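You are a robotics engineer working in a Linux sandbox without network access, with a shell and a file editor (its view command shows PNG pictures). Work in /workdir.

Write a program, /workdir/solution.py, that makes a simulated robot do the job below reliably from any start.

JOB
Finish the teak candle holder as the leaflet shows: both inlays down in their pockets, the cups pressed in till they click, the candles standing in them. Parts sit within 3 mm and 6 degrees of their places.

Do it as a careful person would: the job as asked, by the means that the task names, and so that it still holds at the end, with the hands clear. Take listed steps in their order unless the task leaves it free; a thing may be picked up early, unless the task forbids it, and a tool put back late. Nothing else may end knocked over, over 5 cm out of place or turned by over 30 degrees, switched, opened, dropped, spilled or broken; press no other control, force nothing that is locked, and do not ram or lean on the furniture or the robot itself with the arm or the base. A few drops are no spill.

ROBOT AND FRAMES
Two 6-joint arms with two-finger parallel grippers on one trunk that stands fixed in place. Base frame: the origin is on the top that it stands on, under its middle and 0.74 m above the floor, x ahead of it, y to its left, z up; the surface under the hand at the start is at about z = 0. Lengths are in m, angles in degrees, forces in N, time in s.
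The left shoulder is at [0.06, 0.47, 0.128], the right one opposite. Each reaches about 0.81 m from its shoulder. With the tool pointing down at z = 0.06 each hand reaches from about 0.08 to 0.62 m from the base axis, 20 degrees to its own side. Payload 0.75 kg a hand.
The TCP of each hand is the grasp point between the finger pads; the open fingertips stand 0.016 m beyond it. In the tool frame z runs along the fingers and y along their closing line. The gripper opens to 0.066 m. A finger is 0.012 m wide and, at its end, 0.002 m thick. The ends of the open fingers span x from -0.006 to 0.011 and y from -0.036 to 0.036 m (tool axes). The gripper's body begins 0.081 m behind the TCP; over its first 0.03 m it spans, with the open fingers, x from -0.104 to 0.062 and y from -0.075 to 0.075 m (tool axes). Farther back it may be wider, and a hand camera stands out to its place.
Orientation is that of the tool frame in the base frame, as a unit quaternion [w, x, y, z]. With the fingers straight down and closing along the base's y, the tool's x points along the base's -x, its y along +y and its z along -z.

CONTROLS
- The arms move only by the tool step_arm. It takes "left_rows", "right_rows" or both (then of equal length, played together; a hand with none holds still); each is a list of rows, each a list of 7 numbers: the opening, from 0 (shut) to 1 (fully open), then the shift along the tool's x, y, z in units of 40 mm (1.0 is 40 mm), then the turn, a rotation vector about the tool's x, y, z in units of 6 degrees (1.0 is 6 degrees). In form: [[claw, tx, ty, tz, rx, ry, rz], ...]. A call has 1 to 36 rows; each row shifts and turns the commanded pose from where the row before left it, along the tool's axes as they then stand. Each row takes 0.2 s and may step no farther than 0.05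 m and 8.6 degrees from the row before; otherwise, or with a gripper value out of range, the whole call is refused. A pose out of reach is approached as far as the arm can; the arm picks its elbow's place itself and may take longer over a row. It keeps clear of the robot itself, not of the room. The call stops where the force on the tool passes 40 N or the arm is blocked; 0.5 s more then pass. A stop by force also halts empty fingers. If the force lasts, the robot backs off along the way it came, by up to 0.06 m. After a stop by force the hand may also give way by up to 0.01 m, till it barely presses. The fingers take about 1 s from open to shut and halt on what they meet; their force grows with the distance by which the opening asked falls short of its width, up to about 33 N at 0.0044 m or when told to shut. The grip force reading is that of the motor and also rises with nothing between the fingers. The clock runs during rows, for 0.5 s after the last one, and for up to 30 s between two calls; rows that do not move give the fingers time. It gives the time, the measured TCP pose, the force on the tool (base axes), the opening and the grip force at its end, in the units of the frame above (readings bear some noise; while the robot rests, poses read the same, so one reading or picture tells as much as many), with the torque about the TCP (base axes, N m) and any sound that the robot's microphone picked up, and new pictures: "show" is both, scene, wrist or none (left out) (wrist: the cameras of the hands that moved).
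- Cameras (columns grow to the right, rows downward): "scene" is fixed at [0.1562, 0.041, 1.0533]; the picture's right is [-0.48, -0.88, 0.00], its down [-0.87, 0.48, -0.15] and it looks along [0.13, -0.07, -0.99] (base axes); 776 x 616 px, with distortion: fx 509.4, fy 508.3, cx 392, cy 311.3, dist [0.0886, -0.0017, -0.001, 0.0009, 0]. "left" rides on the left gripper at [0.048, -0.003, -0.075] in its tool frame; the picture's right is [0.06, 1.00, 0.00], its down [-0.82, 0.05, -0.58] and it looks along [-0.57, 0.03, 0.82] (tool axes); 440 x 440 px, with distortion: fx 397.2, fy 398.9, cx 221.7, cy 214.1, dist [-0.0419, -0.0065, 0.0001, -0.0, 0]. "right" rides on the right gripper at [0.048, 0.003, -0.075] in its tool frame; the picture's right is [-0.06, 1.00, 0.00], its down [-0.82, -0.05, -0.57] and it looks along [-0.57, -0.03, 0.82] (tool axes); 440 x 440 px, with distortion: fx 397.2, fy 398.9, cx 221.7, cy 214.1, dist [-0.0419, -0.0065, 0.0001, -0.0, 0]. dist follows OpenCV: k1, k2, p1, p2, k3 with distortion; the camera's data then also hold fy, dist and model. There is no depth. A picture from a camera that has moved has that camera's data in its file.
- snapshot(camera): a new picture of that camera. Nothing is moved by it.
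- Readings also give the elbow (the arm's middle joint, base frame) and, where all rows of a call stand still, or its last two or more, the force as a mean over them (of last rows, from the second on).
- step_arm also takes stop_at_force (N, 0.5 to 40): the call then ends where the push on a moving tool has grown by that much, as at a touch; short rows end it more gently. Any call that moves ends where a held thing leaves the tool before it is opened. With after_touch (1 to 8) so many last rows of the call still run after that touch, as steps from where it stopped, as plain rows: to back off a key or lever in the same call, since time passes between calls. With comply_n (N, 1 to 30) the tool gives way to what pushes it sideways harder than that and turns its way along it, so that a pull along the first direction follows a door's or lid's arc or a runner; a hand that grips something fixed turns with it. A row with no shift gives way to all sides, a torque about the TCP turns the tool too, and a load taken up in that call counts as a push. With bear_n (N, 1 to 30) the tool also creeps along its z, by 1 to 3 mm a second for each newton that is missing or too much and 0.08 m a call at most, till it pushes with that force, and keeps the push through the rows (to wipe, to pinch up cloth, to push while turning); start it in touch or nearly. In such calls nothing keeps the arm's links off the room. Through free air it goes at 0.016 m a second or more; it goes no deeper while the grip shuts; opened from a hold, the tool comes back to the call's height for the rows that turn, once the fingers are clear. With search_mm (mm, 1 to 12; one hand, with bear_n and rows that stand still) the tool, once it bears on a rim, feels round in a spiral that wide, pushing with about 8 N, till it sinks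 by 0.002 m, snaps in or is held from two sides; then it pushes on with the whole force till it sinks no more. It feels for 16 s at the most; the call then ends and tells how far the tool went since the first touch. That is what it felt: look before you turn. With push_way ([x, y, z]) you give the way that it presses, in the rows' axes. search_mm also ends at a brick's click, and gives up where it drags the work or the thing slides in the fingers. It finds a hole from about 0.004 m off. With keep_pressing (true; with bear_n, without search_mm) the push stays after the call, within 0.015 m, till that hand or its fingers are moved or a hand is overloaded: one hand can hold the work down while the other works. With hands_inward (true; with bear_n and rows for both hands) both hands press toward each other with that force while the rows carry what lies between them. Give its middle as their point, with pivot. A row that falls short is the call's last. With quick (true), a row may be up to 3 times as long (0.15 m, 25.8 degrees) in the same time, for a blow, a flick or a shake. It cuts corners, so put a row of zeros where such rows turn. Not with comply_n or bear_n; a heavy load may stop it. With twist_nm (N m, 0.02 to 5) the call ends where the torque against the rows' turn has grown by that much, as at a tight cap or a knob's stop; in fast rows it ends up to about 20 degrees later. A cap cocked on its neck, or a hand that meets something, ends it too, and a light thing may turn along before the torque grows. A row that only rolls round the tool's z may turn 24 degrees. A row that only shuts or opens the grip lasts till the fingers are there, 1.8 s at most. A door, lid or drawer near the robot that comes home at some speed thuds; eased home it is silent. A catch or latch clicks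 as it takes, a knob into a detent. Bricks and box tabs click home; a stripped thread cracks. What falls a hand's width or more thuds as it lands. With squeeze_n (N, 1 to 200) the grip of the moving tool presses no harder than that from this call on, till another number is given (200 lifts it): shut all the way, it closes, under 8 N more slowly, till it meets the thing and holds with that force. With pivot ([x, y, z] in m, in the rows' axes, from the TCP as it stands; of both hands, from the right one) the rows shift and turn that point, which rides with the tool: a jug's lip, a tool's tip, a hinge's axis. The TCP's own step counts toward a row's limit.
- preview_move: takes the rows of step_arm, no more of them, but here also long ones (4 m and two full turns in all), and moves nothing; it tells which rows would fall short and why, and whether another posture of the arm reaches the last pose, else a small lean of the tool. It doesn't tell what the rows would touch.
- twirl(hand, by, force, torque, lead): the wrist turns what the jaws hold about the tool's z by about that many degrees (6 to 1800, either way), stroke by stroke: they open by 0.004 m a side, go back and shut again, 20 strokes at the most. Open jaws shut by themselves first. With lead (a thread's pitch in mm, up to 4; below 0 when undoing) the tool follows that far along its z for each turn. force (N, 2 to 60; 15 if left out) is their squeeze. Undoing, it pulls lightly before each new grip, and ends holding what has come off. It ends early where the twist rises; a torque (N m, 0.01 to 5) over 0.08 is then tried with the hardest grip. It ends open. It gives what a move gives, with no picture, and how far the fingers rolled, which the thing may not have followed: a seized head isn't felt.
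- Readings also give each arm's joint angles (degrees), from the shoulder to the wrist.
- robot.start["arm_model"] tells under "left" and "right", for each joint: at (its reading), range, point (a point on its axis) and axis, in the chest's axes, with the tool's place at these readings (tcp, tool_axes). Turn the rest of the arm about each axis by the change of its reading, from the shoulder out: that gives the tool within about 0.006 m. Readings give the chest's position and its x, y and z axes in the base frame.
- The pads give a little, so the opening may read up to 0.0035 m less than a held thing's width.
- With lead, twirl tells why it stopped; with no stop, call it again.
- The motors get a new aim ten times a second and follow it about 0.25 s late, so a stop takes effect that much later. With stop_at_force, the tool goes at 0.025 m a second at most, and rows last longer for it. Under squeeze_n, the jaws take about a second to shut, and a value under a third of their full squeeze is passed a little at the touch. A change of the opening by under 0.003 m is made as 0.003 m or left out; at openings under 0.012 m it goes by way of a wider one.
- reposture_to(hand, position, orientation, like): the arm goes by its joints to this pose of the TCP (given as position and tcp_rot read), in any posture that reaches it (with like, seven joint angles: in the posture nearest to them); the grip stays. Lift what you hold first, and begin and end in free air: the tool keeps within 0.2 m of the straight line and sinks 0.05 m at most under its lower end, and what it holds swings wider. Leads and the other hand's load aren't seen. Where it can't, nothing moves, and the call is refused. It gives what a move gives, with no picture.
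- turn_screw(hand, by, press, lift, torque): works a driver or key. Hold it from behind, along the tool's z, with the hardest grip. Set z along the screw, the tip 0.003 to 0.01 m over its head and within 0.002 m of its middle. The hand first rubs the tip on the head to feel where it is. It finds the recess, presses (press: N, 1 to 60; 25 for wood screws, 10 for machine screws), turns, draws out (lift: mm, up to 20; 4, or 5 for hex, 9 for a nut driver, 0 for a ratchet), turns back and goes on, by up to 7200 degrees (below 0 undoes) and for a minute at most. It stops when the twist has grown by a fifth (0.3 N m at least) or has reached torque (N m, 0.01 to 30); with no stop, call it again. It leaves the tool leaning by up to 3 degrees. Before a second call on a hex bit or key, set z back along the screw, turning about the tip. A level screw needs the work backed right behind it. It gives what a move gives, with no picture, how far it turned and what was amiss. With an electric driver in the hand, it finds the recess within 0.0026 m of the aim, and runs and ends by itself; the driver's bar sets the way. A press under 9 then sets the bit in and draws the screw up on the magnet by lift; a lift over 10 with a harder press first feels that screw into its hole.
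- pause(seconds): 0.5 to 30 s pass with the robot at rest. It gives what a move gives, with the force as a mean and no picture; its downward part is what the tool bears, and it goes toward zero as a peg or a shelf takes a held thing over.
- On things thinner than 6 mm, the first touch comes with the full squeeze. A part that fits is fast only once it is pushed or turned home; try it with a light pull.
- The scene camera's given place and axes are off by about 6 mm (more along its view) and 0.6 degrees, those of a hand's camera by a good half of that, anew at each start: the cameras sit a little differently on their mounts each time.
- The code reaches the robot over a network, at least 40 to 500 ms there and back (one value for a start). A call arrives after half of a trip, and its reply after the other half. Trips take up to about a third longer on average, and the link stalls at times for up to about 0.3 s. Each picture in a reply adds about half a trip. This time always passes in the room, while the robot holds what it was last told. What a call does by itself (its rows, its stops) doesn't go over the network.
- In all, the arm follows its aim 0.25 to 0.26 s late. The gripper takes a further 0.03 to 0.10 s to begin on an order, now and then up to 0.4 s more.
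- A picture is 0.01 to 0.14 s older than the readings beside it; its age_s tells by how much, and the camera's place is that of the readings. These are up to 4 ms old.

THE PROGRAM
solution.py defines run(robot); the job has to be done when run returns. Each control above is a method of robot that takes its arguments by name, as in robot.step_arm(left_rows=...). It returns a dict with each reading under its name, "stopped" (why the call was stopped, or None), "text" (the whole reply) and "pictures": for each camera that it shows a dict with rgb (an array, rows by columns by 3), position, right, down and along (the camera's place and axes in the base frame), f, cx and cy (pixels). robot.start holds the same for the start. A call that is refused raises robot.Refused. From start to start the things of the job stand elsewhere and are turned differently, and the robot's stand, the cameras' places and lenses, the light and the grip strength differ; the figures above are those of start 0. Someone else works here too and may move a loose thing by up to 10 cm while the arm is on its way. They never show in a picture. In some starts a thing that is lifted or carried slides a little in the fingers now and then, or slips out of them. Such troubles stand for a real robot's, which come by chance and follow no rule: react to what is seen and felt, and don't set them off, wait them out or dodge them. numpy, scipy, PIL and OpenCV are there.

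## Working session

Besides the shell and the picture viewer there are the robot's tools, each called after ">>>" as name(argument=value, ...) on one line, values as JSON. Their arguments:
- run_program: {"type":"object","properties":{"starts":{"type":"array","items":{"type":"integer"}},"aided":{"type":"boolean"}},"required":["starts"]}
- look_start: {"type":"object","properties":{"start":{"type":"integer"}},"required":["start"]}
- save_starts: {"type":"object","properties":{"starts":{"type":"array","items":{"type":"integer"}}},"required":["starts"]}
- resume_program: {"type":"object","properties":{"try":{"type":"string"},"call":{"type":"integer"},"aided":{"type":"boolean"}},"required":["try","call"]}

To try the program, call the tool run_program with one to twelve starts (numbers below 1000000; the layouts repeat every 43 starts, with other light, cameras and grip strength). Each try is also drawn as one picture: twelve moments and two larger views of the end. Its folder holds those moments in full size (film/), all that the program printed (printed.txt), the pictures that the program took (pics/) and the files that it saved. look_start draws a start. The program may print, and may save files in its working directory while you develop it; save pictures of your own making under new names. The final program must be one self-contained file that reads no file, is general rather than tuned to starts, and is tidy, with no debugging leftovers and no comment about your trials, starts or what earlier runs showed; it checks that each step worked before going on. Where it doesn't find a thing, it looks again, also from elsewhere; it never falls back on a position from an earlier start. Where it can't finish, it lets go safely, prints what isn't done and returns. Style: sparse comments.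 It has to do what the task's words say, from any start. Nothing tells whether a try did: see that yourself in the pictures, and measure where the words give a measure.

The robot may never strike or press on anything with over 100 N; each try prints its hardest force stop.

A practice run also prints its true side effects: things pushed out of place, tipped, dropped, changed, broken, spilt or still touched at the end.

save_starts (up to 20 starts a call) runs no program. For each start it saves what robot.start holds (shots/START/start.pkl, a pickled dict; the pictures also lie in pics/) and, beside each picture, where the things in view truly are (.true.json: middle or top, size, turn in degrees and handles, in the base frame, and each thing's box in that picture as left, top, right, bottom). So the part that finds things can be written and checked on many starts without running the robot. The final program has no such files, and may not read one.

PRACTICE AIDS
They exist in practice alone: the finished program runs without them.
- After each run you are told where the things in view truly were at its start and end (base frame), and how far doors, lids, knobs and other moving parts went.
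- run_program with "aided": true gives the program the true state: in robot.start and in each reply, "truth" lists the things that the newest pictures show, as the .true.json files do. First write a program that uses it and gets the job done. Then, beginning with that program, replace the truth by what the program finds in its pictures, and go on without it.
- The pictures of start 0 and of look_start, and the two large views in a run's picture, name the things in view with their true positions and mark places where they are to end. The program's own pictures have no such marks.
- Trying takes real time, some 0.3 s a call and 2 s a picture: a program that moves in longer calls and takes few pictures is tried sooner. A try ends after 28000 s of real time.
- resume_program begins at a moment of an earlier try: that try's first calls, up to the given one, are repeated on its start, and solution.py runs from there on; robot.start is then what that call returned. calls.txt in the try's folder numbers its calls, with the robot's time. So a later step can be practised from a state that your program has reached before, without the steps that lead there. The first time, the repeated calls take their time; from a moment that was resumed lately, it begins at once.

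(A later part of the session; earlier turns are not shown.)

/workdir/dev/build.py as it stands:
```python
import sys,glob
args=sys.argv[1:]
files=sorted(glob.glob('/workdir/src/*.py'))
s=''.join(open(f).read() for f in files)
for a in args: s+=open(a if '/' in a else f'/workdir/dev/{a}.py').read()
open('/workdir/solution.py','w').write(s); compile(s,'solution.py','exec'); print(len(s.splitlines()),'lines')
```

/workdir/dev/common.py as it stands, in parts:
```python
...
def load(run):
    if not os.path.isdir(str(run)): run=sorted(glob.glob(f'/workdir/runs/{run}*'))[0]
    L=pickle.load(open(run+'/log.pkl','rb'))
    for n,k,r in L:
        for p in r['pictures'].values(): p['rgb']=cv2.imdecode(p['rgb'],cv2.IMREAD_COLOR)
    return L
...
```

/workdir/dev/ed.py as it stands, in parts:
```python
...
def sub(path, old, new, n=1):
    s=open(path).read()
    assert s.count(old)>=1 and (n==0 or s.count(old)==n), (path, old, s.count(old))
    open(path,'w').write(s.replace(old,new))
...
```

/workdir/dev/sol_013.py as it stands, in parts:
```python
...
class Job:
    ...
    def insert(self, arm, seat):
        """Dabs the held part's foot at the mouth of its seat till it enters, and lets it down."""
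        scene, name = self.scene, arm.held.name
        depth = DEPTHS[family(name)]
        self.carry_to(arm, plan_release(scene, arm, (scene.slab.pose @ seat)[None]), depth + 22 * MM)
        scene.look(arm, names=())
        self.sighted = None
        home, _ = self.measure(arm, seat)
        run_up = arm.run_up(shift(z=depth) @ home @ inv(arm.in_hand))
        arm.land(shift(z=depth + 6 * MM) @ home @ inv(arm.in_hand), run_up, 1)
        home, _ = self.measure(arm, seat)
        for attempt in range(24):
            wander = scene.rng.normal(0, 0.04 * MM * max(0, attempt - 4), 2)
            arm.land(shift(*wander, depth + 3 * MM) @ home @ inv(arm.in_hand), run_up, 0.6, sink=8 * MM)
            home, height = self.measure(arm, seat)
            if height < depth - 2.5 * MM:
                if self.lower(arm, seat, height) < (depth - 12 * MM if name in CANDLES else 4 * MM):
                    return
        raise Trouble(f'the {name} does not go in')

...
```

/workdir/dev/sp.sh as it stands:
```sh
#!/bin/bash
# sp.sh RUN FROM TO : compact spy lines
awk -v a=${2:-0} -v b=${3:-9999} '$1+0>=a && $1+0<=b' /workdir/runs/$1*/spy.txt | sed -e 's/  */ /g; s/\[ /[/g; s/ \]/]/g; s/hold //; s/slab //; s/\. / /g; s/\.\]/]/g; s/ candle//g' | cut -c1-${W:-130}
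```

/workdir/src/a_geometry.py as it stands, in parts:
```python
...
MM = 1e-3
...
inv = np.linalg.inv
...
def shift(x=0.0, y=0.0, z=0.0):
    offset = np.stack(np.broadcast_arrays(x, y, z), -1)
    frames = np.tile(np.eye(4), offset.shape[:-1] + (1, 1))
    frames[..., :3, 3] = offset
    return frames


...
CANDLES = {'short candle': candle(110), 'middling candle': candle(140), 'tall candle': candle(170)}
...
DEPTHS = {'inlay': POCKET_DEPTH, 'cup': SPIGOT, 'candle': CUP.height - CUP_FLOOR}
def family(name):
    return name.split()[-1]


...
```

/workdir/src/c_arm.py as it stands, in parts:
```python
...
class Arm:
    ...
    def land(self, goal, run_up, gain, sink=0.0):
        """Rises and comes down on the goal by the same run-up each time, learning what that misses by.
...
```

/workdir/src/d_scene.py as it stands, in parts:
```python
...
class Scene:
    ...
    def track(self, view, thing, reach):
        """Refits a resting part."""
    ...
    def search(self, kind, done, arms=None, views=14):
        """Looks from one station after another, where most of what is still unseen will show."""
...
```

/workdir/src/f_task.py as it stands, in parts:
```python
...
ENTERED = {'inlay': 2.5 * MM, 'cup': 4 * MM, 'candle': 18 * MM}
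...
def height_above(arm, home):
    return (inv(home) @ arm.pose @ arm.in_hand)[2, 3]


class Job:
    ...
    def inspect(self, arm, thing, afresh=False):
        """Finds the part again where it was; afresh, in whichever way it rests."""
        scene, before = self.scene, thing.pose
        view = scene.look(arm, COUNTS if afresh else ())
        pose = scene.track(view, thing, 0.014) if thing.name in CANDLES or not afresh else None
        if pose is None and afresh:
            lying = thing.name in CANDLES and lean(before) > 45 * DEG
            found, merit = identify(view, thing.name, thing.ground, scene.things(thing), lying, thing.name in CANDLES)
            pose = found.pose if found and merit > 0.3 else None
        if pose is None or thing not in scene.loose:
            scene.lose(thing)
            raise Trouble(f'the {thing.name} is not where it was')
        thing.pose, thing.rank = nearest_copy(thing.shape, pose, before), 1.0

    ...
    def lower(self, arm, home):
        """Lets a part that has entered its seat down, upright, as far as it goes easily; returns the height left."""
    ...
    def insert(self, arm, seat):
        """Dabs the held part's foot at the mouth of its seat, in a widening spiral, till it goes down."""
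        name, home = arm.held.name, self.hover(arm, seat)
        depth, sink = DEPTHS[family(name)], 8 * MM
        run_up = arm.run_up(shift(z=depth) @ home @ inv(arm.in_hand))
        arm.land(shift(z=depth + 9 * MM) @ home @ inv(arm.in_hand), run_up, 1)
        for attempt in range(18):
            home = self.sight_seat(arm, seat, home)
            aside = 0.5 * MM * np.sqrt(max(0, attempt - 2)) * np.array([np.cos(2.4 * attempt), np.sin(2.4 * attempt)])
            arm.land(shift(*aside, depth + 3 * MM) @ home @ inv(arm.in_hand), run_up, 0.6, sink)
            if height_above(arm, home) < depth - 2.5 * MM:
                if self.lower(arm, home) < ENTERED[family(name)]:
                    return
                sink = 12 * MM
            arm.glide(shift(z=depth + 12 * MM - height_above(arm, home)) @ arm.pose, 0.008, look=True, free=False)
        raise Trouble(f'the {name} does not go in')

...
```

```bash
cd /workdir && cat dev/t_truth.py dev/common.py | head -60; cat > dev/t_press.py <<'EOF'
import sys; sys.path.insert(0,'dev')
from common import *
import glob
run=glob.glob('runs/'+sys.argv[1]+'*')[0]; a,b=int(sys.argv[2]),int(sys.argv[3])
L=load(run)
np.set_printoptions(precision=1,suppress=True,linewidth=200)
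for i in range(a,b+1):
    n,k,r=L[i]
    side='left' if 'left_rows' in k else 'right'
    rows=np.array(k.get(side+'_rows',[[0]*7]))
    print(i,side[0],len(rows),'cmd',rows[:,1:4].sum(0)*40,'pos',np.array(r[side+'_position'])*1e3,'F',np.array(r[side+'_ft_force']),'op %.1f'%(r[side+'_opening']*1e3),r.get('heard') or '')
EOF
python3 dev/t_press.py 024_start147 84 94; python3 dev/t_press.py 024_start147 114 120
```

```text
import sys,pickle,glob,numpy as np
run,a,b=sys.argv[1],int(sys.argv[2]),int(sys.argv[3]); pat=sys.argv[4:] 
log=pickle.load(open(glob.glob(f'/workdir/runs/{run}*')[0]+'/log.pkl','rb'))
for i in range(a,min(b+1,len(log))):
    n,kw,r=log[i]
    side='left' if 'left_rows' in kw else 'right'
    tr=r.get('truth') or []
    s=[]
    for t in tr:
        if any(p in t['name'] for p in pat):
            s.append(t['name'].split()[0][:4]+str((np.array(t['centre'])*1e3).round().astype(int).tolist())+('/%d'%t['tilt'] if t.get('tilt') else ''))
    print(i,side[0],len(kw.get(side+'_rows',[])),'t%.1f'%r['t'],(np.array(r[side+'_position'])*1e3).round(1),r[side+'_ft_force'],'op%.1f'%(r[side+'_opening']*1e3),r.get('heard') or '',' '.join(s))
import sys,glob,pickle,json,os
import numpy as np, cv2
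np.set_printoptions(precision=2,suppress=True,linewidth=200)
def source(files=None): return ''.join(open(f).read() for f in (files or sorted(glob.glob('/workdir/src/*.py'))))
def load(run):
    if not os.path.isdir(str(run)): run=sorted(glob.glob(f'/workdir/runs/{run}*'))[0]
    L=pickle.load(open(run+'/log.pkl','rb'))
    for n,k,r in L:
        for p in r['pictures'].values(): p['rgb']=cv2.imdecode(p['rgb'],cv2.IMREAD_COLOR)
    return L
class Fake:
    class Refused(Exception): pass
    def __init__(s,start): s.start=start
def shot(i): return pickle.load(open(f'/workdir/shots/{i}/start.pkl','rb'))
def truth(i):
    T={}
    for j in (i,i+43):
      if j==i or len(T)<11 and j<60:
        for c in ('scene','left','right'):
            for t in json.load(open(f'/workdir/shots/{j}/pics/000_{c}.true.json'))['things']:
                if not any(k[0]==t['name'] and np.abs(np.subtract(k[1],t['centre'])).max()<.004 for k in T): T[(t['name'],tuple(t['centre']))]=t
    return list(T.values())
84 l 5 cmd [0.5 0.  6.5] pos [106.3 145.7 126.6] F [-1.2  0.4  2.1] op 26.7 
85 l 5 cmd [ 0.4 -0.1  7.1] pos [105.9 145.4 119.2] F [-0.9 -1.1  5. ] op 26.7 
86 l 2 cmd [5.2 0.4 6.7] pos [101.8 145.8 115.3] F [-3.4 -1.2  7.6] op 26.7 
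87 l 2 cmd [ 3.9 -6.8  6.9] pos [100.4 145.4 113.2] F [-1.1 -1.8 16.1] op 26.7 
88 l 2 cmd [ 2.3 -2.4  5.1] pos [100.3 145.3 113.1] F [ 1.   1.1 24.7] op 26.7 
89 l 2 cmd [2.7 2.7 3.5] pos [100.2 145.3 113. ] F [-0.8 -0.4 27.8] op 26.7 
90 l 2 cmd [ 2.8 -1.3  3.3] pos [100.2 145.3 112.9] F [ 1.  -1.  31.1] op 26.7 
91 l 2 cmd [1.2 1.9 2.7] pos [100.1 145.4 112.9] F [ 0.  -2.1 36.8] op 26.7 
92 l 2 cmd [-16.5   5.3 -23.2] pos [100.1 145.3 112.9] F [-3.9 -1.   6.7] op 26.7 
93 l 1 cmd [0. 0. 0.] pos [ 98.8 145.1 113.6] F [-0.7 -0.4  0.6] op 49.9 
94 l 1 cmd [0. 0. 0.] pos [ 98.8 145.1 113.6] F [-0.5 -0.5  0.5] op 49.9 
114 l 4 cmd [1.1 2.2 7.6] pos [106.  143.4 128.4] F [-1.1 -1.1  2.5] op 26.4 
115 l 4 cmd [ 0.5 -0.   6.7] pos [104.8 143.1 121.2] F [-1.5  0.1  3.7] op 26.4 
116 l 2 cmd [5.7 0.2 6.7] pos [101.1 143.  117.1] F [-3.6 -2.7  7.2] op 26.4 
117 l 2 cmd [ 1.3 -7.6  7. ] pos [100.2 142.6 115. ] F [-1.6  2.7 15.9] op 26.7 
118 l 2 cmd [ 4.6 -2.4  5.8] pos [ 99.6 142.8 113.4] F [-0.2 -0.8 21.3] op 27.0 snap
119 l 2 cmd [-10.4   9.4 -12.5] pos [ 99.7 142.6 113.4] F [-3.5 -1.   9.5] op 27.0 
120 l 1 cmd [ 0. -0.  0.] pos [ 99.3 142.6 113.4] F [-1.3  0.7 -0.4] op 49.9 
```

```bash
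cd /workdir && W=150 dev/sp.sh 024_start150 0 80
```

```text
 10 survey [331.7 -94.8] -7.1 [('cup', [437.0, 160.0], 1), ('cup', [440.0, 59.0], 0), ('inl', [373.0, 40.0], 1), ('sho', [373.0, -293.0], 1), ('tal', 
 11 inspect inlay [192.1 278.3 18.5] lean 20
 11 plan inlay [373 39.7 16.8] lean 1 right tilt 15 final 0 cost 1.3
 13 inspect inlay [370.7 41.5 19.2] lean 1
 13 plan inlay [370.7 41.5 19.2] lean 1 right tilt 15 final 0 cost 1.1
 14 inspect inlay [370.1 41.8 20] lean 0
 19 picked open 46.7 F 33.0 off [1.6 -0 2.1 0.5 0 -0.5]
 20 see 0.77 0.85/204 h 37.2 tip [4 0.2 13] 15.2
 21 see 0.82 0.84/202 h 19.2 tip [4.2 0.4 12.6] 15.0
 22 peck [-0 0.1 10 0.2 -0.1 0.1] Fz 3.5
 23 see 0.81 0.85/212 h 26.1 tip [4.2 0.3 12.6] 14.9
 24 peck [0.7 0.1 10.4 0.1 -0.2 0.1] Fz 2.3
 25 see 0.81 0.84/209 h 26.4 tip [4.2 0.3 12.6] 14.9
 26 peck [-0.1 1 9.5 -0.2 -0.2 0.1] Fz 3.5
 27 see 0.81 0.85/213 h 26.8 tip [4.2 0.3 12.6] 14.9
 28 peck [-0.2 -0.1 10.6 0.2 -0.1 -0.1] Fz 3.4
 29 see 0.81 0.85/210 h 27.9 tip [4.2 0.3 12.6] 14.9
 30 peck [-1.4 -0.1 11.6 -0.1 -0.1 0.3] Fz 5.4
 31 see 0.81 0.86/211 h 27.0 tip [4.2 0.3 12.6] 15.0
 32 peck [0.7 0.1 9.8 -0.1 -0.1 0.1] Fz 2.9
 33 see 0.81 0.85/209 h 27.1 tip [4.2 0.4 12.6] 15.0
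 34 peck [-0.4 0.2 9.7 0.1 0 -0.2] Fz 3.4
 35 see 0.81 0.86/210 h 27.2 tip [4.2 0.3 12.6] 14.9
 36 peck [-1 -0.5 11.7 -0 -0.2 0.3] Fz 6.6
 37 see 0.81 0.85/212 h 26.7 tip [4.2 0.4 12.6] 14.9
 38 peck [-0.1 0.6 10.5 0 0.2 0.2] Fz 3.1
 39 see 0.81 0.85/209 h 27.2 tip [4.2 0.3 12.6] 14.9
 40 peck [-1.7 0.1 11.6 0.2 -0.1 0.2] Fz 6.2
 41 see 0.81 0.86/209 h 28.6 tip [4.2 0.3 12.6] 14.9
 42 peck [0.3 -1.2 10.9 -0.1 0.4 -0.1] Fz 2.7
 43 see 0.80 0.85/209 h 28.3 tip [4.2 0.3 12.6] 14.9
 44 peck [-0.9 2 11.5 0 0 -0.3] Fz 3.0
 45 see 0.80 0.85/210 h 28.7 tip [4.2 0.4 12.6] 14.9
 46 peck [-1.2 -1.1 11.8 0.1 0 0.3] Fz 3.5
 47 see 0.81 0.85/211 h 27.8 tip [4.2 0.3 12.6] 14.9
 48 peck [1.5 0.5 11.3 -0.1 0.2 -0.1] Fz 3.1
 49 see 0.80 0.86/209 h 28.9 tip [4.2 0.3 12.6] 14.9
 50 peck [-0.9 0.2 11.6 -0.1 -0.1 -0.2] Fz 2.4
 51 see 0.81 0.85/209 h 28.7 tip [4.2 0.3 12.6] 14.9
 52 peck [0.2 -1.5 11.7 -0.2 0.1 0.1] Fz 3.0
 53 see 0.81 0.85/208 h 28.2 tip [4.2 0.3 12.6] 14.9
 54 peck [1.5 2 12.1 0.2 -0.1 -0] Fz 3.5
 55 see 0.80 0.86/208 h 28.6 tip [4.2 0.3 12.6] 14.9
 56 peck [-2.5 0 12.5 -0.2 0.1 0.3] Fz 2.9
 57 TROUBLE insert the inlay does not go in
 64 plan inlay [315 80 21] lean 0 right tilt 15 final 0 cost 0.5
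 65 inspect inlay [316.7 80.4 20.3] lean 1
 65 plan inlay [316.7 80.4 20.3] lean 1 right tilt 15 final 0 cost 0.5
 66 inspect inlay [316.3 80.6 20.9] lean 1
 72 picked open 46.7 F 32.6 off [0.6 -0 -0.7 -0.6 0 -0.2]
 73 see 0.78 0.86/205 h 37.6 tip [5.1 0 15.4] 13.7
 74 see 0.79 0.86/214 h 21.2 tip [5.1 0.1 15.4] 13.7
 75 peck [0.3 0.6 8.8 0.1 -0.2 -0.2] Fz 4.3
 77 low [0.3 0.3 -0.3 -0.2 -0.4 0.2] Fz 4.1
 80 seated inlay True
 80 FITTED inlay t 239.1
 80 plan inlay [192.1 278.3 18.5] lean 20 left tilt -5 final None cost 2.3
```

```bash
cd /workdir && cat > dev/t_peck.py <<'EOF'
import glob,re,sys,collections
D={'inlay':12,'cup':18,'candle':30}
out=collections.defaultdict(list)
for f in sorted(sum([glob.glob(f'runs/{r}_*/spy.txt') for r in sys.argv[1:]],[])):
    name=None;seq=[]
    for l in open(f):
        m=re.match(r'\s*\d+ plan (\w+)',l)
        if m: name=m.group(1) if m.group(1) in D else 'candle'
        m=re.search(r'(peck|low) \[(.*?)\]',l)
        if m:
            v=[float(x) for x in m.group(2).split()]; seq.append(('%.0f'%v[2]) if m.group(1)=='peck' else 'L%.0f'%v[2])
        if ('FITTED' in l or 'TROUBLE' in l) and seq: out[name].append(' '.join(seq)); seq=[]
for k,v in out.items():
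    print(k,len(v),'first-time',sum(len(s.split())==2 for s in v)); print('  ',' | '.join(s for s in v if len(s.split())>2))
    print('   first',sorted(collections.Counter(s for s in v if len(s.split())==2).items()))
EOF
python3 dev/t_peck.py 022 024; grep -n "DEPTHS" src/a_geometry.py
```

```text
inlay 41 first-time 33
   11 11 9 L1 | 11 7 L-1 | 11 10 11 10 11 10 11 10 11 11 11 11 11 9 L-0 | 11 11 10 11 10 11 11 9 L2 | 10 10 10 11 12 10 10 12 10 12 11 12 12 11 12 12 12 12 | 10 8 L-0 | 10 7 L-1 | 11 7 L-0
   first [('5 L-0', 1), ('6 L-0', 3), ('6 L-1', 4), ('7 L-0', 6), ('7 L-1', 3), ('8 L-0', 4), ('8 L-1', 2), ('8 L0', 2), ('8 L1', 2), ('9 L-0', 3), ('9 L-1', 1), ('9 L1', 2)]
cup 61 first-time 45
   13 L11 11 L11 8 L1 | 12 L12 8 L2 | 16 15 L12 12 L12 12 L12 11 L1 | 16 16 14 L2 | 16 15 L1 | 14 L12 12 L12 12 L12 8 L2 | 15 L12 11 L2 | 13 L12 12 L12 10 L1 | 17 17 18 16 L1 | 17 15 L0 | 14 L13 13 L13 13 L12 9 L2 | 13 L12 13 L1 | 18 15 L12 10 L2 | 16 17 10 L2 | 12 L11 7 L1 | 16 12 L2
   first [('10 L2', 1), ('12 L1', 2), ('12 L2', 3), ('13 L1', 2), ('13 L2', 14), ('14 L-0', 1), ('14 L0', 2), ('14 L1', 5), ('14 L2', 6), ('14 L3', 1), ('15 L-0', 1), ('15 L1', 2), ('15 L2', 3), ('15 L3', 1), ('16 L1', 1)]
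candle 60 first-time 59
   30 30 29 26 L2
   first [('24 L5', 1), ('25 L0', 2), ('25 L1', 1), ('25 L2', 3), ('25 L5', 4), ('26 L-0', 1), ('26 L-1', 1), ('26 L0', 1), ('26 L1', 3), ('26 L2', 9), ('26 L3', 3), ('26 L4', 1), ('26 L5', 2), ('27 L1', 1), ('27 L2', 2), ('27 L3', 4), ('27 L4', 2), ('27 L5', 3), ('27 L6', 1), ('28 L1', 1), ('28 L2', 1), ('28 L3', 2), ('28 L4', 7), ('28 L5', 3)]
244:DEPTHS = {'inlay': POCKET_DEPTH, 'cup': SPIGOT, 'candle': CUP.height - CUP_FLOOR}
```

```bash
cd /workdir && cat dev/ed.py; python3 - <<'EOF'
import sys; sys.path.insert(0,'dev')
from ed import *
sub(F,"""        pose = scene.track(view, thing, 0.014) if thing.name in CANDLES or not afresh else None
""","""        fixed = thing.name in CANDLES or thing.seat is not None
        pose = scene.track(view, thing, 0.014) if fixed or not afresh else None
""")
sub(F,"""        depth, sink = DEPTHS[family(name)], 8 * MM
""","""        depth = DEPTHS[family(name)]
""")
sub(F,"""            arm.land(shift(*aside, depth + 3 * MM) @ home @ inv(arm.in_hand), run_up, 0.6, sink)
            if height_above(arm, home) < depth - 2.5 * MM:
                if self.lower(arm, home) < ENTERED[family(name)]:
                    return
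                sink = 12 * MM
""","""            sink = min(9 + 2 * attempt, 12) * MM
            arm.land(shift(*aside, depth + 3 * MM) @ home @ inv(arm.in_hand), run_up, 0.6, sink)
            if height_above(arm, home) < depth - 2 * MM and self.lower(arm, home) < ENTERED[family(name)]:
                return
""")
EOF
python3 dev/build.py spy shim
```

```text
A,B,C,D,P,F=['/workdir/src/'+n+'.py' for n in 'a_geometry b_vision c_arm d_scene e_plan f_task'.split()]
def sub(path, old, new, n=1):
    s=open(path).read()
    assert s.count(old)>=1 and (n==0 or s.count(old)==n), (path, old, s.count(old))
    open(path,'w').write(s.replace(old,new))
def span(path, start, end, new):
    s=open(path).read(); assert s.count(start)==1,(start,s.count(start)); a=s.index(start); b=s.index(end,a+1) if end else len(s)
    open(path,'w').write(s[:a]+new+s[b:])
1987 lines
```

>>> run_program(starts=[158,159,160,161,162,164,165,166,167,168,170], aided=true)

```text
start 158: the program ran to its end; ended at 614 s after 202 calls; force stops 0; side effects: none; picture: runs/025_start158/film.png
truly, at the start (base frame, m): teak slab middle [0.242, -0.191, 0.054], turned 84.0 degrees; butterfly inlay middle [0.231, 0.135, 0.021], turned 77.0 degrees; butterfly inlay middle [0.202, 0.34, 0.021], turned 61.0 degrees; short candle middle [0.371, -0.291, 0.064], turned -89.0 degrees; middling candle middle [0.372, -0.356, 0.079], turned -89.0 degrees; tall candle middle [0.37, -0.226, 0.094], turned -89.0 degrees; brass candle cup middle [0.481, -0.069, 0.028], turned -148.0 degrees; brass candle cup middle [0.447, 0.039, 0.028], turned -1.0 degrees; brass candle cup middle [0.474, 0.205, 0.028], turned 78.0 degrees; candle work board middle [0.367, -0.021, 0.017], turned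 -89.0 degrees; candle holder leaflet middle [0.662, -0.015, 0.133], turned -90.0 degrees
truly, at the end (base frame, m): teak slab middle [0.243, -0.19, 0.054], turned 84.0 degrees; butterfly inlay middle [0.247, -0.143, 0.099], turned -95.0 degrees; butterfly inlay middle [0.238, -0.238, 0.099], turned 85.0 degrees; short candle middle [0.252, -0.096, 0.142], turned -159.0 degrees; middling candle middle [0.242, -0.19, 0.157], turned -62.0 degrees; tall candle middle [0.233, -0.285, 0.172], turned -99.0 degrees; brass candle cup middle [0.252, -0.096, 0.1], turned 174.0 degrees; brass candle cup middle [0.233, -0.285, 0.1], turned 105.0 degrees; brass candle cup middle [0.243, -0.19, 0.1], turned -12.0 degrees
Setback: the cup is not where it was
The candle holder is finished.
wall 1015 cpu 152 pics 108

start 159: the program ran to its end; ended at 480 s after 173 calls; force stops 0; side effects: none; picture: runs/025_start159/film.png
truly, at the start (base frame, m): teak slab middle [0.312, -0.01, 0.054], turned 74.0 degrees; butterfly inlay middle [0.491, 0.292, 0.021], turned -56.0 degrees; butterfly inlay middle [0.246, 0.366, 0.021], turned 29.0 degrees; short candle middle [0.376, -0.266, 0.064], turned -90.0 degrees; middling candle middle [0.376, -0.331, 0.079], turned -90.0 degrees; tall candle middle [0.377, -0.201, 0.094], turned -90.0 degrees; brass candle cup middle [0.267, 0.243, 0.028], turned 95.0 degrees; brass candle cup middle [0.464, 0.081, 0.028], turned -170.0 degrees; brass candle cup middle [0.464, 0.022, 0.028], turned 102.0 degrees; candle work board middle [0.378, 0.004, 0.017], turned -90.0 degrees; candle holder leaflet middle [0.662, 0.035, 0.133], turned -90.0 degrees
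truly, at the end (base frame, m): teak slab middle [0.312, -0.01, 0.054], turned 74.0 degrees; butterfly inlay middle [0.324, 0.036, 0.099], turned -106.0 degrees; butterfly inlay middle [0.298, -0.056, 0.099], turned 74.0 degrees; short candle middle [0.337, 0.081, 0.142], turned 10.0 degrees; middling candle middle [0.312, -0.011, 0.157], turned 106.0 degrees; tall candle middle [0.286, -0.102, 0.172], turned -96.0 degrees; brass candle cup middle [0.337, 0.081, 0.1], turned 53.0 degrees; brass candle cup middle [0.286, -0.102, 0.1], turned -177.0 degrees; brass candle cup middle [0.312, -0.01, 0.1], turned 100.0 degrees
Setback: the cup is not where it was
The candle holder is finished.
wall 840 cpu 105 pics 92

start 160: the program ran to its end; ended at 490 s after 172 calls; force stops 0; side effects: none; picture: runs/025_start160/film.png
truly, at the start (base frame, m): teak slab middle [0.334, -0.049, 0.054], turned -93.0 degrees; butterfly inlay middle [0.356, 0.217, 0.021], turned -117.0 degrees; butterfly inlay middle [0.231, 0.235, 0.021], turned -113.0 degrees; short candle middle [0.342, -0.32, 0.064], turned -93.0 degrees; middling candle middle [0.34, -0.385, 0.079], turned -93.0 degrees; tall candle middle [0.345, -0.255, 0.094], turned -93.0 degrees; brass candle cup middle [0.427, -0.091, 0.028], turned 124.0 degrees; brass candle cup middle [0.438, 0.017, 0.028], turned -133.0 degrees; brass candle cup middle [0.384, 0.336, 0.028], turned 3.0 degrees; candle work board middle [0.354, -0.05, 0.017], turned -93.0 degrees; candle holder leaflet middle [0.662, -0.015, 0.133], turned -90.0 degrees
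truly, at the end (base frame, m): teak slab middle [0.335, -0.049, 0.054], turned -93.0 degrees; butterfly inlay middle [0.332, -0.097, 0.099], turned 88.0 degrees; butterfly inlay middle [0.336, -0.001, 0.099], turned -93.0 degrees; short candle middle [0.339, 0.046, 0.142], turned -146.0 degrees; middling candle middle [0.334, -0.049, 0.157], turned -128.0 degrees; tall candle middle [0.33, -0.144, 0.172], turned -92.0 degrees; brass candle cup middle [0.33, -0.144, 0.1], turned -168.0 degrees; brass candle cup middle [0.335, -0.049, 0.1], turned -155.0 degrees; brass candle cup middle [0.339, 0.046, 0.1], turned -41.0 degrees
The candle holder is finished.
wall 821 cpu 95 pics 92

start 161: the program ran to its end; ended at 442 s after 156 calls; force stops 0; side effects: none; picture: runs/025_start161/film.png
truly, at the start (base frame, m): teak slab middle [0.384, 0.033, 0.054], turned -165.0 degrees; butterfly inlay middle [0.187, 0.216, 0.02], turned 91.0 degrees; butterfly inlay middle [0.259, 0.392, 0.021], turned -165.0 degrees; short candle middle [0.35, -0.246, 0.064], turned -92.0 degrees; middling candle middle [0.348, -0.311, 0.079], turned -92.0 degrees; tall candle middle [0.352, -0.181, 0.094], turned -92.0 degrees; brass candle cup middle [0.235, 0.166, 0.028], turned -99.0 degrees; brass candle cup middle [0.419, 0.28, 0.028], turned 177.0 degrees; brass candle cup middle [0.336, 0.202, 0.028], turned 154.0 degrees; candle work board middle [0.357, 0.024, 0.017], turned -92.0 degrees; candle holder leaflet middle [0.656, -0.067, 0.133], turned -89.0 degrees
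truly, at the end (base frame, m): teak slab middle [0.384, 0.033, 0.054], turned -165.0 degrees; butterfly inlay middle [0.429, 0.045, 0.099], turned 14.0 degrees; butterfly inlay middle [0.338, 0.021, 0.099], turned -166.0 degrees; short candle middle [0.475, 0.057, 0.142], turned -69.0 degrees; middling candle middle [0.384, 0.034, 0.157], turned 117.0 degrees; tall candle middle [0.292, 0.009, 0.172], turned 157.0 degrees; brass candle cup middle [0.384, 0.033, 0.1], turned -96.0 degrees; brass candle cup middle [0.292, 0.009, 0.1], turned 148.0 degrees; brass candle cup middle [0.475, 0.057, 0.1], turned 136.0 degrees
The candle holder is finished.
wall 773 cpu 87 pics 83

start 162: the program ran to its end; ended at 572 s after 205 calls; force stops 0; side effects: none; picture: runs/025_start162/film.png
truly, at the start (base frame, m): teak slab middle [0.33, -0.029, 0.054], turned 86.0 degrees; butterfly inlay middle [0.463, 0.036, 0.021], turned 67.0 degrees; butterfly inlay middle [0.259, 0.259, 0.021], turned -78.0 degrees; short candle middle [0.353, -0.273, 0.064], turned -92.0 degrees; middling candle middle [0.351, -0.338, 0.079], turned -92.0 degrees; tall candle middle [0.355, -0.208, 0.094], turned -92.0 degrees; brass candle cup middle [0.171, 0.204, 0.017], turned -92.0 degrees; brass candle cup middle [0.445, 0.135, 0.028], turned 92.0 degrees; brass candle cup middle [0.345, 0.279, 0.028], turned 90.0 degrees; candle work board middle [0.361, -0.003, 0.017], turned -92.0 degrees; candle holder leaflet middle [0.658, -0.017, 0.133], turned -90.0 degrees
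truly, at the end (base frame, m): teak slab middle [0.33, -0.029, 0.054], turned 86.0 degrees; butterfly inlay middle [0.327, -0.077, 0.099], turned 87.0 degrees; butterfly inlay middle [0.334, 0.019, 0.099], turned -94.0 degrees; short candle middle [0.336, 0.065, 0.142], turned -145.0 degrees; middling candle middle [0.33, -0.029, 0.157], turned -130.0 degrees; tall candle middle [0.324, -0.124, 0.172], turned -86.0 degrees; brass candle cup middle [0.324, -0.124, 0.1], turned 118.0 degrees; brass candle cup middle [0.33, -0.029, 0.1], turned 148.0 degrees; brass candle cup middle [0.337, 0.066, 0.1], turned 29.0 degrees
Setback: the inlay is not where it was
The candle holder is finished.
wall 976 cpu 140 pics 113

start 164: the program ran to its end; ended at 539 s after 189 calls; force stops 0; side effects: none; picture: runs/025_start164/film.png
truly, at the start (base frame, m): teak slab middle [0.303, -0.08, 0.054], turned -35.0 degrees; butterfly inlay middle [0.412, 0.137, 0.021], turned 99.0 degrees; butterfly inlay middle [0.298, 0.342, 0.021], turned 11.0 degrees; short candle middle [0.373, -0.3, 0.064], turned -89.0 degrees; middling candle middle [0.374, -0.365, 0.079], turned -89.0 degrees; tall candle middle [0.372, -0.235, 0.094], turned -89.0 degrees; brass candle cup middle [0.481, 0.028, 0.028], turned 93.0 degrees; brass candle cup middle [0.335, 0.224, 0.028], turned -152.0 degrees; brass candle cup middle [0.413, 0.271, 0.028], turned -113.0 degrees; candle work board middle [0.369, -0.03, 0.017], turned -89.0 degrees; candle holder leaflet middle [0.66, -0.021, 0.133], turned -91.0 degrees
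truly, at the end (base frame, m): teak slab middle [0.303, -0.08, 0.054], turned -35.0 degrees; butterfly inlay middle [0.263, -0.053, 0.099], turned 145.0 degrees; butterfly inlay middle [0.342, -0.106, 0.099], turned -34.0 degrees; short candle middle [0.224, -0.026, 0.142], turned -127.0 degrees; middling candle middle [0.302, -0.08, 0.157], turned -57.0 degrees; tall candle middle [0.381, -0.134, 0.172], turned -70.0 degrees; brass candle cup middle [0.303, -0.08, 0.1], turned 62.0 degrees; brass candle cup middle [0.224, -0.026, 0.1], turned -167.0 degrees; brass candle cup middle [0.381, -0.133, 0.1], turned -155.0 degrees
The candle holder is finished.
wall 893 cpu 117 pics 102

start 165: the program ran to its end; ended at 859 s after 333 calls; force stops 0; side effects: none; picture: runs/025_start165/film.png
truly, at the start (base frame, m): teak slab middle [0.302, -0.049, 0.054], turned 2.0 degrees; butterfly inlay middle [0.275, 0.207, 0.021], turned 167.0 degrees; butterfly inlay middle [0.267, 0.389, 0.021], turned 45.0 degrees; short candle middle [0.353, -0.237, 0.064], turned -89.0 degrees; middling candle middle [0.354, -0.302, 0.079], turned -89.0 degrees; tall candle middle [0.352, -0.172, 0.094], turned -89.0 degrees; brass candle cup middle [0.29, 0.121, 0.028], turned -115.0 degrees; brass candle cup middle [0.363, 0.269, 0.028], turned 137.0 degrees; brass candle cup middle [0.375, 0.156, 0.028], turned 48.0 degrees; candle work board middle [0.348, 0.033, 0.017], turned -89.0 degrees; candle holder leaflet middle [0.657, 0.04, 0.133], turned -87.0 degrees
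truly, at the end (base frame, m): teak slab middle [0.302, -0.048, 0.054], turned 2.0 degrees; butterfly inlay middle [0.255, -0.05, 0.099], turned -178.0 degrees; butterfly inlay middle [0.35, -0.047, 0.099], turned -178.0 degrees; short candle middle [0.207, -0.052, 0.142], turned -53.0 degrees; middling candle middle [0.302, -0.049, 0.157], turned -58.0 degrees; tall candle middle [0.397, -0.046, 0.172], turned 109.0 degrees; brass candle cup middle [0.207, -0.051, 0.1], turned -150.0 degrees; brass candle cup middle [0.302, -0.048, 0.1], turned 122.0 degrees; brass candle cup middle [0.397, -0.045, 0.1], turned -4.0 degrees
Setback: the cup is not where it was
Setback: the tall candle does not go in
Setback: the tall candle does not go in
The candle holder is finished.
wall 1642 cpu 146 pics 135

start 166: the program ran to its end; ended at 472 s after 170 calls; force stops 0; side effects: none; picture: runs/025_start166/film.png
truly, at the start (base frame, m): teak slab middle [0.347, -0.044, 0.054], turned 2.0 degrees; butterfly inlay middle [0.396, 0.089, 0.021], turned 162.0 degrees; butterfly inlay middle [0.09, 0.232, 0.012], turned 44.0 degrees; short candle middle [0.372, -0.285, 0.064], turned -90.0 degrees; middling candle middle [0.372, -0.35, 0.079], turned -90.0 degrees; tall candle middle [0.372, -0.22, 0.094], turned -90.0 degrees; brass candle cup middle [0.458, 0.255, 0.028], turned 167.0 degrees; brass candle cup middle [0.338, 0.381, 0.028], turned 75.0 degrees; brass candle cup middle [0.257, 0.091, 0.028], turned -42.0 degrees; candle work board middle [0.372, -0.015, 0.017], turned -90.0 degrees; candle holder leaflet middle [0.662, -0.015, 0.133], turned -90.0 degrees
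truly, at the end (base frame, m): teak slab middle [0.347, -0.044, 0.054], turned 2.0 degrees; butterfly inlay middle [0.299, -0.045, 0.099], turned -178.0 degrees; butterfly inlay middle [0.394, -0.042, 0.099], turned -178.0 degrees; short candle middle [0.252, -0.047, 0.142], turned -61.0 degrees; middling candle middle [0.347, -0.044, 0.157], turned -65.0 degrees; tall candle middle [0.442, -0.041, 0.172], turned 124.0 degrees; brass candle cup middle [0.252, -0.047, 0.1], turned 141.0 degrees; brass candle cup middle [0.442, -0.04, 0.1], turned 75.0 degrees; brass candle cup middle [0.347, -0.044, 0.1], turned -56.0 degrees
The candle holder is finished.
wall 832 cpu 108 pics 87

start 167: the program ran to its end; ended at 472 s after 173 calls; force stops 0; side effects: none; picture: runs/025_start167/film.png
truly, at the start (base frame, m): teak slab middle [0.318, -0.02, 0.054], turned 172.0 degrees; butterfly inlay middle [0.281, 0.233, 0.021], turned 2.0 degrees; butterfly inlay middle [0.256, 0.402, 0.021], turned -36.0 degrees; short candle middle [0.372, -0.262, 0.064], turned -88.0 degrees; middling candle middle [0.374, -0.327, 0.079], turned -88.0 degrees; tall candle middle [0.369, -0.197, 0.094], turned -88.0 degrees; brass candle cup middle [0.346, 0.353, 0.028], turned -38.0 degrees; brass candle cup middle [0.441, 0.103, 0.028], turned -14.0 degrees; brass candle cup middle [0.222, 0.148, 0.028], turned -16.0 degrees; candle work board middle [0.362, 0.008, 0.017], turned -88.0 degrees
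truly, at the end (base frame, m): teak slab middle [0.318, -0.02, 0.054], turned 172.0 degrees; butterfly inlay middle [0.365, -0.028, 0.099], turned 171.0 degrees; butterfly inlay middle [0.271, -0.013, 0.099], turned -9.0 degrees; short candle middle [0.224, -0.006, 0.142], turned -57.0 degrees; middling candle middle [0.318, -0.02, 0.157], turned -46.0 degrees; tall candle middle [0.412, -0.034, 0.172], turned 116.0 degrees; brass candle cup middle [0.224, -0.006, 0.1], turned -27.0 degrees; brass candle cup middle [0.318, -0.02, 0.1], turned -32.0 degrees; brass candle cup middle [0.412, -0.034, 0.1], turned 15.0 degrees
Setback: lost sight of the cup
Setback: the cup is not where it was
Setback: the right arm was stopped: stopped in row 5 (right hand): the held thing left the tool; the commanded pose is now the measured one
The candle holder is finished.
wall 828 cpu 107 pics 96

start 168: the program ran to its end; ended at 515 s after 195 calls; force stops 0; side effects: none; picture: runs/025_start168/film.png
truly, at the start (base frame, m): teak slab middle [0.342, -0.123, 0.054], turned 175.0 degrees; butterfly inlay middle [0.216, 0.083, 0.021], turned -14.0 degrees; butterfly inlay middle [0.213, 0.243, 0.021], turned -120.0 degrees; short candle middle [0.347, -0.336, 0.064], turned -90.0 degrees; middling candle middle [0.347, -0.401, 0.079], turned -90.0 degrees; tall candle middle [0.348, -0.271, 0.094], turned -90.0 degrees; brass candle cup middle [0.434, 0.272, 0.028], turned 134.0 degrees; brass candle cup middle [0.407, 0.001, 0.028], turned -147.0 degrees; brass candle cup middle [0.445, 0.088, 0.028], turned -3.0 degrees; candle work board middle [0.349, -0.066, 0.017], turned -90.0 degrees; candle holder leaflet middle [0.645, -0.135,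 0.133], turned -90.0 degrees
truly, at the end (base frame, m): teak slab middle [0.342, -0.123, 0.054], turned 175.0 degrees; butterfly inlay middle [0.294, -0.119, 0.099], turned 175.0 degrees; butterfly inlay middle [0.389, -0.127, 0.099], turned -5.0 degrees; short candle middle [0.247, -0.115, 0.142], turned -49.0 degrees; middling candle middle [0.341, -0.123, 0.157], turned -55.0 degrees; tall candle middle [0.437, -0.131, 0.172], turned 128.0 degrees; brass candle cup middle [0.436, -0.131, 0.1], turned 129.0 degrees; brass candle cup middle [0.342, -0.123, 0.1], turned -160.0 degrees; brass candle cup middle [0.247, -0.115, 0.1], turned -27.0 degrees
The candle holder is finished.
wall 872 cpu 119 pics 104

start 170: the program ran to its end; ended at 476 s after 158 calls; force stops 0; side effects: none; picture: runs/025_start170/film.png
truly, at the start (base frame, m): teak slab middle [0.338, -0.021, 0.054], turned 86.0 degrees; butterfly inlay middle [0.418, 0.393, 0.021], turned -88.0 degrees; butterfly inlay middle [0.322, 0.335, 0.021], turned 84.0 degrees; short candle middle [0.368, -0.262, 0.064], turned -90.0 degrees; middling candle middle [0.369, -0.327, 0.079], turned -90.0 degrees; tall candle middle [0.368, -0.197, 0.094], turned -90.0 degrees; brass candle cup middle [0.22, 0.141, 0.028], turned 129.0 degrees; brass candle cup middle [0.258, 0.243, 0.028], turned -9.0 degrees; brass candle cup middle [0.409, 0.221, 0.028], turned 135.0 degrees; candle work board middle [0.366, 0.008, 0.017], turned -90.0 degrees; candle holder leaflet middle [0.665, -0.036, 0.133], turned -90.0 degrees
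truly, at the end (base frame, m): teak slab middle [0.339, -0.022, 0.054], turned 86.0 degrees; butterfly inlay middle [0.335, -0.069, 0.099], turned 86.0 degrees; butterfly inlay middle [0.342, 0.026, 0.099], turned 86.0 degrees; short candle middle [0.345, 0.073, 0.142], turned 21.0 degrees; middling candle middle [0.339, -0.022, 0.157], turned 104.0 degrees; tall candle middle [0.332, -0.116, 0.172], turned -88.0 degrees; brass candle cup middle [0.332, -0.116, 0.1], turned 68.0 degrees; brass candle cup middle [0.345, 0.073, 0.1], turned -30.0 degrees; brass candle cup middle [0.339, -0.022, 0.1], turned 135.0 degrees
The candle holder is finished.
wall 838 cpu 96 pics 84
```

```bash
cd /workdir; cp solution.py dev/sol_025.py; grep -n "TROUBLE" runs/025_start165/spy.txt runs/025_start167/spy.txt; a=$(grep -m1 'TROUBLE insert' runs/025_start165/spy.txt | awk '{print $1}'); W=110 dev/sp.sh 025_start165 $((a-75)) $((a-38)); echo ...; W=110 dev/sp.sh 025_start165 $((a-3)) $((a+26))
```

```text
runs/025_start165/spy.txt:62: 88 TROUBLE inspect the cup is not where it was
runs/025_start165/spy.txt:138:194 TROUBLE insert the tall candle does not go in
runs/025_start165/spy.txt:194:269 TROUBLE insert the tall candle does not go in
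runs/025_start167/spy.txt:29: 46 TROUBLE pick lost sight of the cup
runs/025_start167/spy.txt:34: 47 TROUBLE inspect the cup is not where it was
runs/025_start167/spy.txt:63: 93 TROUBLE send the right arm was stopped: stopped in row 5 (right hand): the held thing left the tool; the commanded pose is now the measured one
120 picked open 20.9 F 1.0 off [-0.9 0 0.2 -0.1 0.3 -0.3]
122 see 0.75 0.87/321 h 52.6 tip [-104.5 0.1 73.6] -53.5
123 see 0.73 0.82/319 h 39.1 tip [-105.1 0.3 72.8] -53.9
124 peck [-0.8 0.6 25.1 -0 0.3 0.2] Fz 2.5
127 low [1.5 -0.4 18.9 -0.2 -0.7 -0] Fz 8.8
128 see 0.72 0.85/318 h 45.0 tip [-105.2 0.7 72.6] -54.0
129 peck [-1.1 0.5 23.2 0.1 0.6 0] Fz 2.7
131 low [0.1 0.1 18.7 0.1 -0.6 -0.3] Fz 4.7
132 see 0.73 0.81/318 h 44.2 tip [-104.3 0.7 73.9] -53.3
133 peck [-1.2 1 22.2 0.1 0.4 0.2] Fz 2.3
135 low [2 -1.5 18.7 -0.6 -0.8 -0.1] Fz 8.1
136 see 0.72 0.85/311 h 44.6 tip [-104.6 0.5 73.6] -53.5
137 peck [-0.3 0.1 22.3 0.1 0.6 -0.2] Fz 3.9
139 low [0.3 -0.1 18.2 -0 -0.4 0.2] Fz 4.9
140 see 0.74 0.82/329 h 43.7 tip [-104.2 0.3 74.2] -53.2
141 peck [-0.7 -0.1 23 -0 0.3 0] Fz 3.9
143 low [0.2 -1.3 18.8 0 -0.4 -0] Fz 4.3
144 see 0.72 0.87/335 h 45.8 tip [-104.2 0 74.2] -53.2
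145 peck [0.3 -0.1 23.1 0.1 0.3 -0.1] Fz 3.6
147 low [1.9 -1.3 18.7 -0.1 -0.4 0] Fz 6.2
148 see 0.73 0.85/326 h 45.1 tip [-104.6 0.4 73.5] -53.6
149 peck [-0.5 0.1 22.4 -0.2 0.5 0.2] Fz 3.7
151 low [0.1 0.3 18.4 -0 -0.1 0.3] Fz 4.9
152 see 0.74 0.85/327 h 46.4 tip [-103.9 0.6 74.5] -53.0
153 peck [-0.2 0.4 25 0.1 0.1 -0.1] Fz 3.5
155 low [2.2 -1.6 18.8 -0.5 -0.5 0.2] Fz 5.8
156 see 0.72 0.84/328 h 45.5 tip [-104.4 0.5 73.8] -53.4
...
191 peck [-1.6 1.3 23.8 0.1 0.4 0] Fz 1.2
193 low [-1 0.1 21.1 0.1 -0.2 0.1] Fz 5.6
194 TROUBLE insert the tall does not go in
196 see 0.67 0.84/283 h 56.4 tip [-100.6 -0.5 79] -50.9
197 see 0.68 0.82/261 h 42.3 tip [-101.2 -0.7 78.3] -51.3
198 peck [-0.6 0.3 23.9 -0.2 0.4 0.2] Fz 0.9
200 low [2 -5.2 20.3 -1.4 -0.1 0.1] Fz 10.8
201 see 0.69 0.82/272 h 41.9 tip [-103.6 -2.3 74.9] -53.1
202 peck [-1.3 1.6 24.1 0.5 0.5 -0.4] Fz 1.3
204 low [0.2 -0.8 20.3 -0.7 0.1 0.1] Fz 11.6
205 see 0.68 0.80/272 h 43.6 tip [-102.6 -2.2 76.3] -52.4
206 peck [-1.6 2.2 24.2 0.5 0.7 0.2] Fz 1.8
208 low [-0.4 -0.9 20.6 -0.7 -0.2 -0] Fz 13.7
209 see 0.69 0.83/263 h 42.7 tip [-101.4 -2.7 77.9] -51.5
210 peck [-1.6 1.5 23.4 0.5 0.7 0.2] Fz 2.1
212 low [0.8 -2.4 20.2 -0.9 -0 -0.1] Fz 12.9
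213 see 0.70 0.82/276 h 42.4 tip [-101.9 -2.9 77.3] -51.8
214 peck [-0.5 1.4 24.6 0.5 0.8 0.1] Fz 2.3
216 low [2.3 -2.7 20 -0.7 -0.2 -0.1] Fz 10.4
217 see 0.69 0.82/277 h 41.0 tip [-103.4 -3.4 75.3] -52.9
218 peck [-0.4 1.2 24.3 0.1 0.4 0.1] Fz 0.7
220 low [0.7 -1.4 19.4 -0.7 -0.1 -0] Fz 13.1
```

```bash
cd /workdir && W=110 dev/sp.sh 025_start165 108 121; W=110 dev/sp.sh 025_start165 269 300; grep -h "picked open 2[0-2]" runs/025_*/spy.txt | awk '{print $6}' | sort -n | uniq -c | tr '\n' ' '; python3 dev/t_truth.py 025_start165 115 132 tall; python3 dev/notes.py runs/025_start165 122,123,128,196 w=440
```

```text
108 seated cup True
108 FITTED cup t 305.1
110 inspect short [358.9 -237.4 60.7] lean 1
111 inspect middling [358 -304.6 77.5] lean 0
112 inspect tall [355.7 -175.1 94.9] lean 1
112 plan tall [355.7 -175.1 94.9] lean 1 right tilt -52 final 0 cost 2.6
113 inspect tall [356.9 -175.8 93.5] lean 1
113 plan tall [356.9 -175.8 93.5] lean 1 right tilt -52 final 0 cost 2.6
114 inspect tall [356.7 -175.8 94.2] lean 1
120 picked open 20.9 F 1.0 off [-0.9 0 0.2 -0.1 0.3 -0.3]
269 TROUBLE insert the tall does not go in
271 see 0.69 0.85/274 h 49.3 tip [-109.4 -3.4 70] -56.3
272 see 0.72 0.83/246 h 38.9 tip [-109.5 -3.4 69.8] -56.4
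273 peck [0.1 -0.4 27.4 0.1 0 0.1] Fz 2.2
275 low [1.9 -3.9 18.1 -0.9 -0.2 -0.1] Fz 10.3
276 see 0.70 0.81/257 h 44.4 tip [-111.6 -4.2 66.3] -58.2
277 peck [0.3 -0.3 25.2 0 -0.1 0] Fz 2.8
279 low [3.5 -4.1 17.7 -1 -0.6 0.1] Fz 11.0
282 plan tall [211.6 -54.4 172] lean 0 right tilt -52 final 0 cost 2.6
283 inspect tall [210.9 -54.4 171.6] lean 0
283 plan tall [210.9 -54.4 171.6] lean 0 right tilt -52 final 0 cost 2.6
284 inspect tall [211.2 -53.9 171.5] lean 0
289 picked open 20.2 F 33.1 off [-1.8 -0.1 1.6 -0.1 -0.6 0]
291 see 0.86 0.90/336 h 48.2 tip [-100.2 -0.2 72.9] -52.0
292 see 0.88 0.88/310 h 38.5 tip [-100.2 -0.1 72.9] -52.0
293 peck [-0.8 0.6 28.5 0 0.2 -0.1] Fz 2.6
297 low [-0.7 0.8 3.5 0.2 -0 -0] Fz 2.0
300 seated tall True
300 FITTED tall t 770.3
300 plan middling [358 -304.6 77.5] lean 0 right tilt 0 final 0 cost 0.1
      1 1.0       1 24.6       2 25.4       1 27.7       1 27.9       1 28.0       1 31.0       2 31.1       1 31.2       1 31.3       2 31.6       1 32.0       1 32.3       1 32.4       1 32.6       2 32.7       2 32.8       1 32.9       2 33.0       2 33.1       1 33.2       1 33.3       2 33.4 115 r 3 t336.7 [ 379.3 -187.9  164.2] [11.7, 3.4, -1.2] op43.9  tall[352, -172, 94]
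116 r 9 t339.5 [ 365.8 -179.5  154.3] [1.6, 0.0, 3.7] op43.9  tall[352, -172, 94]
117 r 9 t342.4 [ 368.  -179.4  153.5] [-0.2, -0.3, 2.8] op43.9  tall[352, -172, 94]
118 r 1 t344.2 [ 367.5 -179.9  151.1] [2.3, 0.3, 3.5] op20.2  tall[352, -172, 94]
119 r 1 t345.1 [ 367.4 -179.9  151.1] [2.9, -0.4, 3.6] op20.2  tall[352, -172, 94]
120 r 6 t347.0 [ 366.  -180.9  196.5] [-0.2, -0.1, -5.7] op20.9  tall[352, -172, 126]
121 r 36 t355.8 [391.5 -60.2 272.8] [-4.4, -11.5, -5.6] op20.2  tall[400, -55, 214]
122 r 2 t356.8 [387.9 -49.2 265.6] [-3.8, -11.3, -4.3] op20.2  tall[396, -43, 206]
123 r 9 t360.6 [388.7 -52.6 251.7] [-1.7, -4.9, -0.3] op20.2  tall[397, -46, 192]
124 r 14 t364.8 [387.5 -52.3 237.7] [1.6, 2.5, 2.5] op20.2  tall[396, -45, 178]
125 r 5 t366.5 [387.1 -52.1 232.9] [4.0, 8.9, 2.5] op20.2  tall[396, -45, 173]/1
126 r 5 t368.1 [386.6 -53.4 231.5] [4.5, 11.4, 5.3] op20.2  tall[396, -45, 172]/1
127 r 4 t369.6 [388.  -53.1 231.3] [0.0, 3.1, 8.8] op20.2  tall[397, -45, 172]
128 r 5 t371.3 [388.  -52.9 257.5] [-5.3, -11.9, -6.0] op20.2  tall[396, -46, 198]
129 r 14 t375.4 [388.1 -52.2 236. ] [2.0, 3.2, 2.7] op20.2  tall[397, -45, 176]
130 r 5 t377.1 [387.6 -52.3 231.6] [4.4, 12.1, 3.1] op20.2  tall[396, -45, 172]
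131 r 5 t378.8 [387.  -53.7 231.3] [4.2, 10.4, 4.7] op20.2  tall[396, -45, 172]/1
132 r 5 t380.4 [386.  -52.9 256.8] [-3.8, -11.4, -5.3] op20.2  tall[395, -46, 198]/1Traceback (most recent call last):
  File "/workdir/dev/notes.py", line 9, in <module>
    lo,_,hi=a.partition('-'); want|=set(range(int(lo),int(hi or lo)+1))
                                              ~~~^^^^
ValueError: invalid literal for int() with base 10: '122,123,128,196'
```

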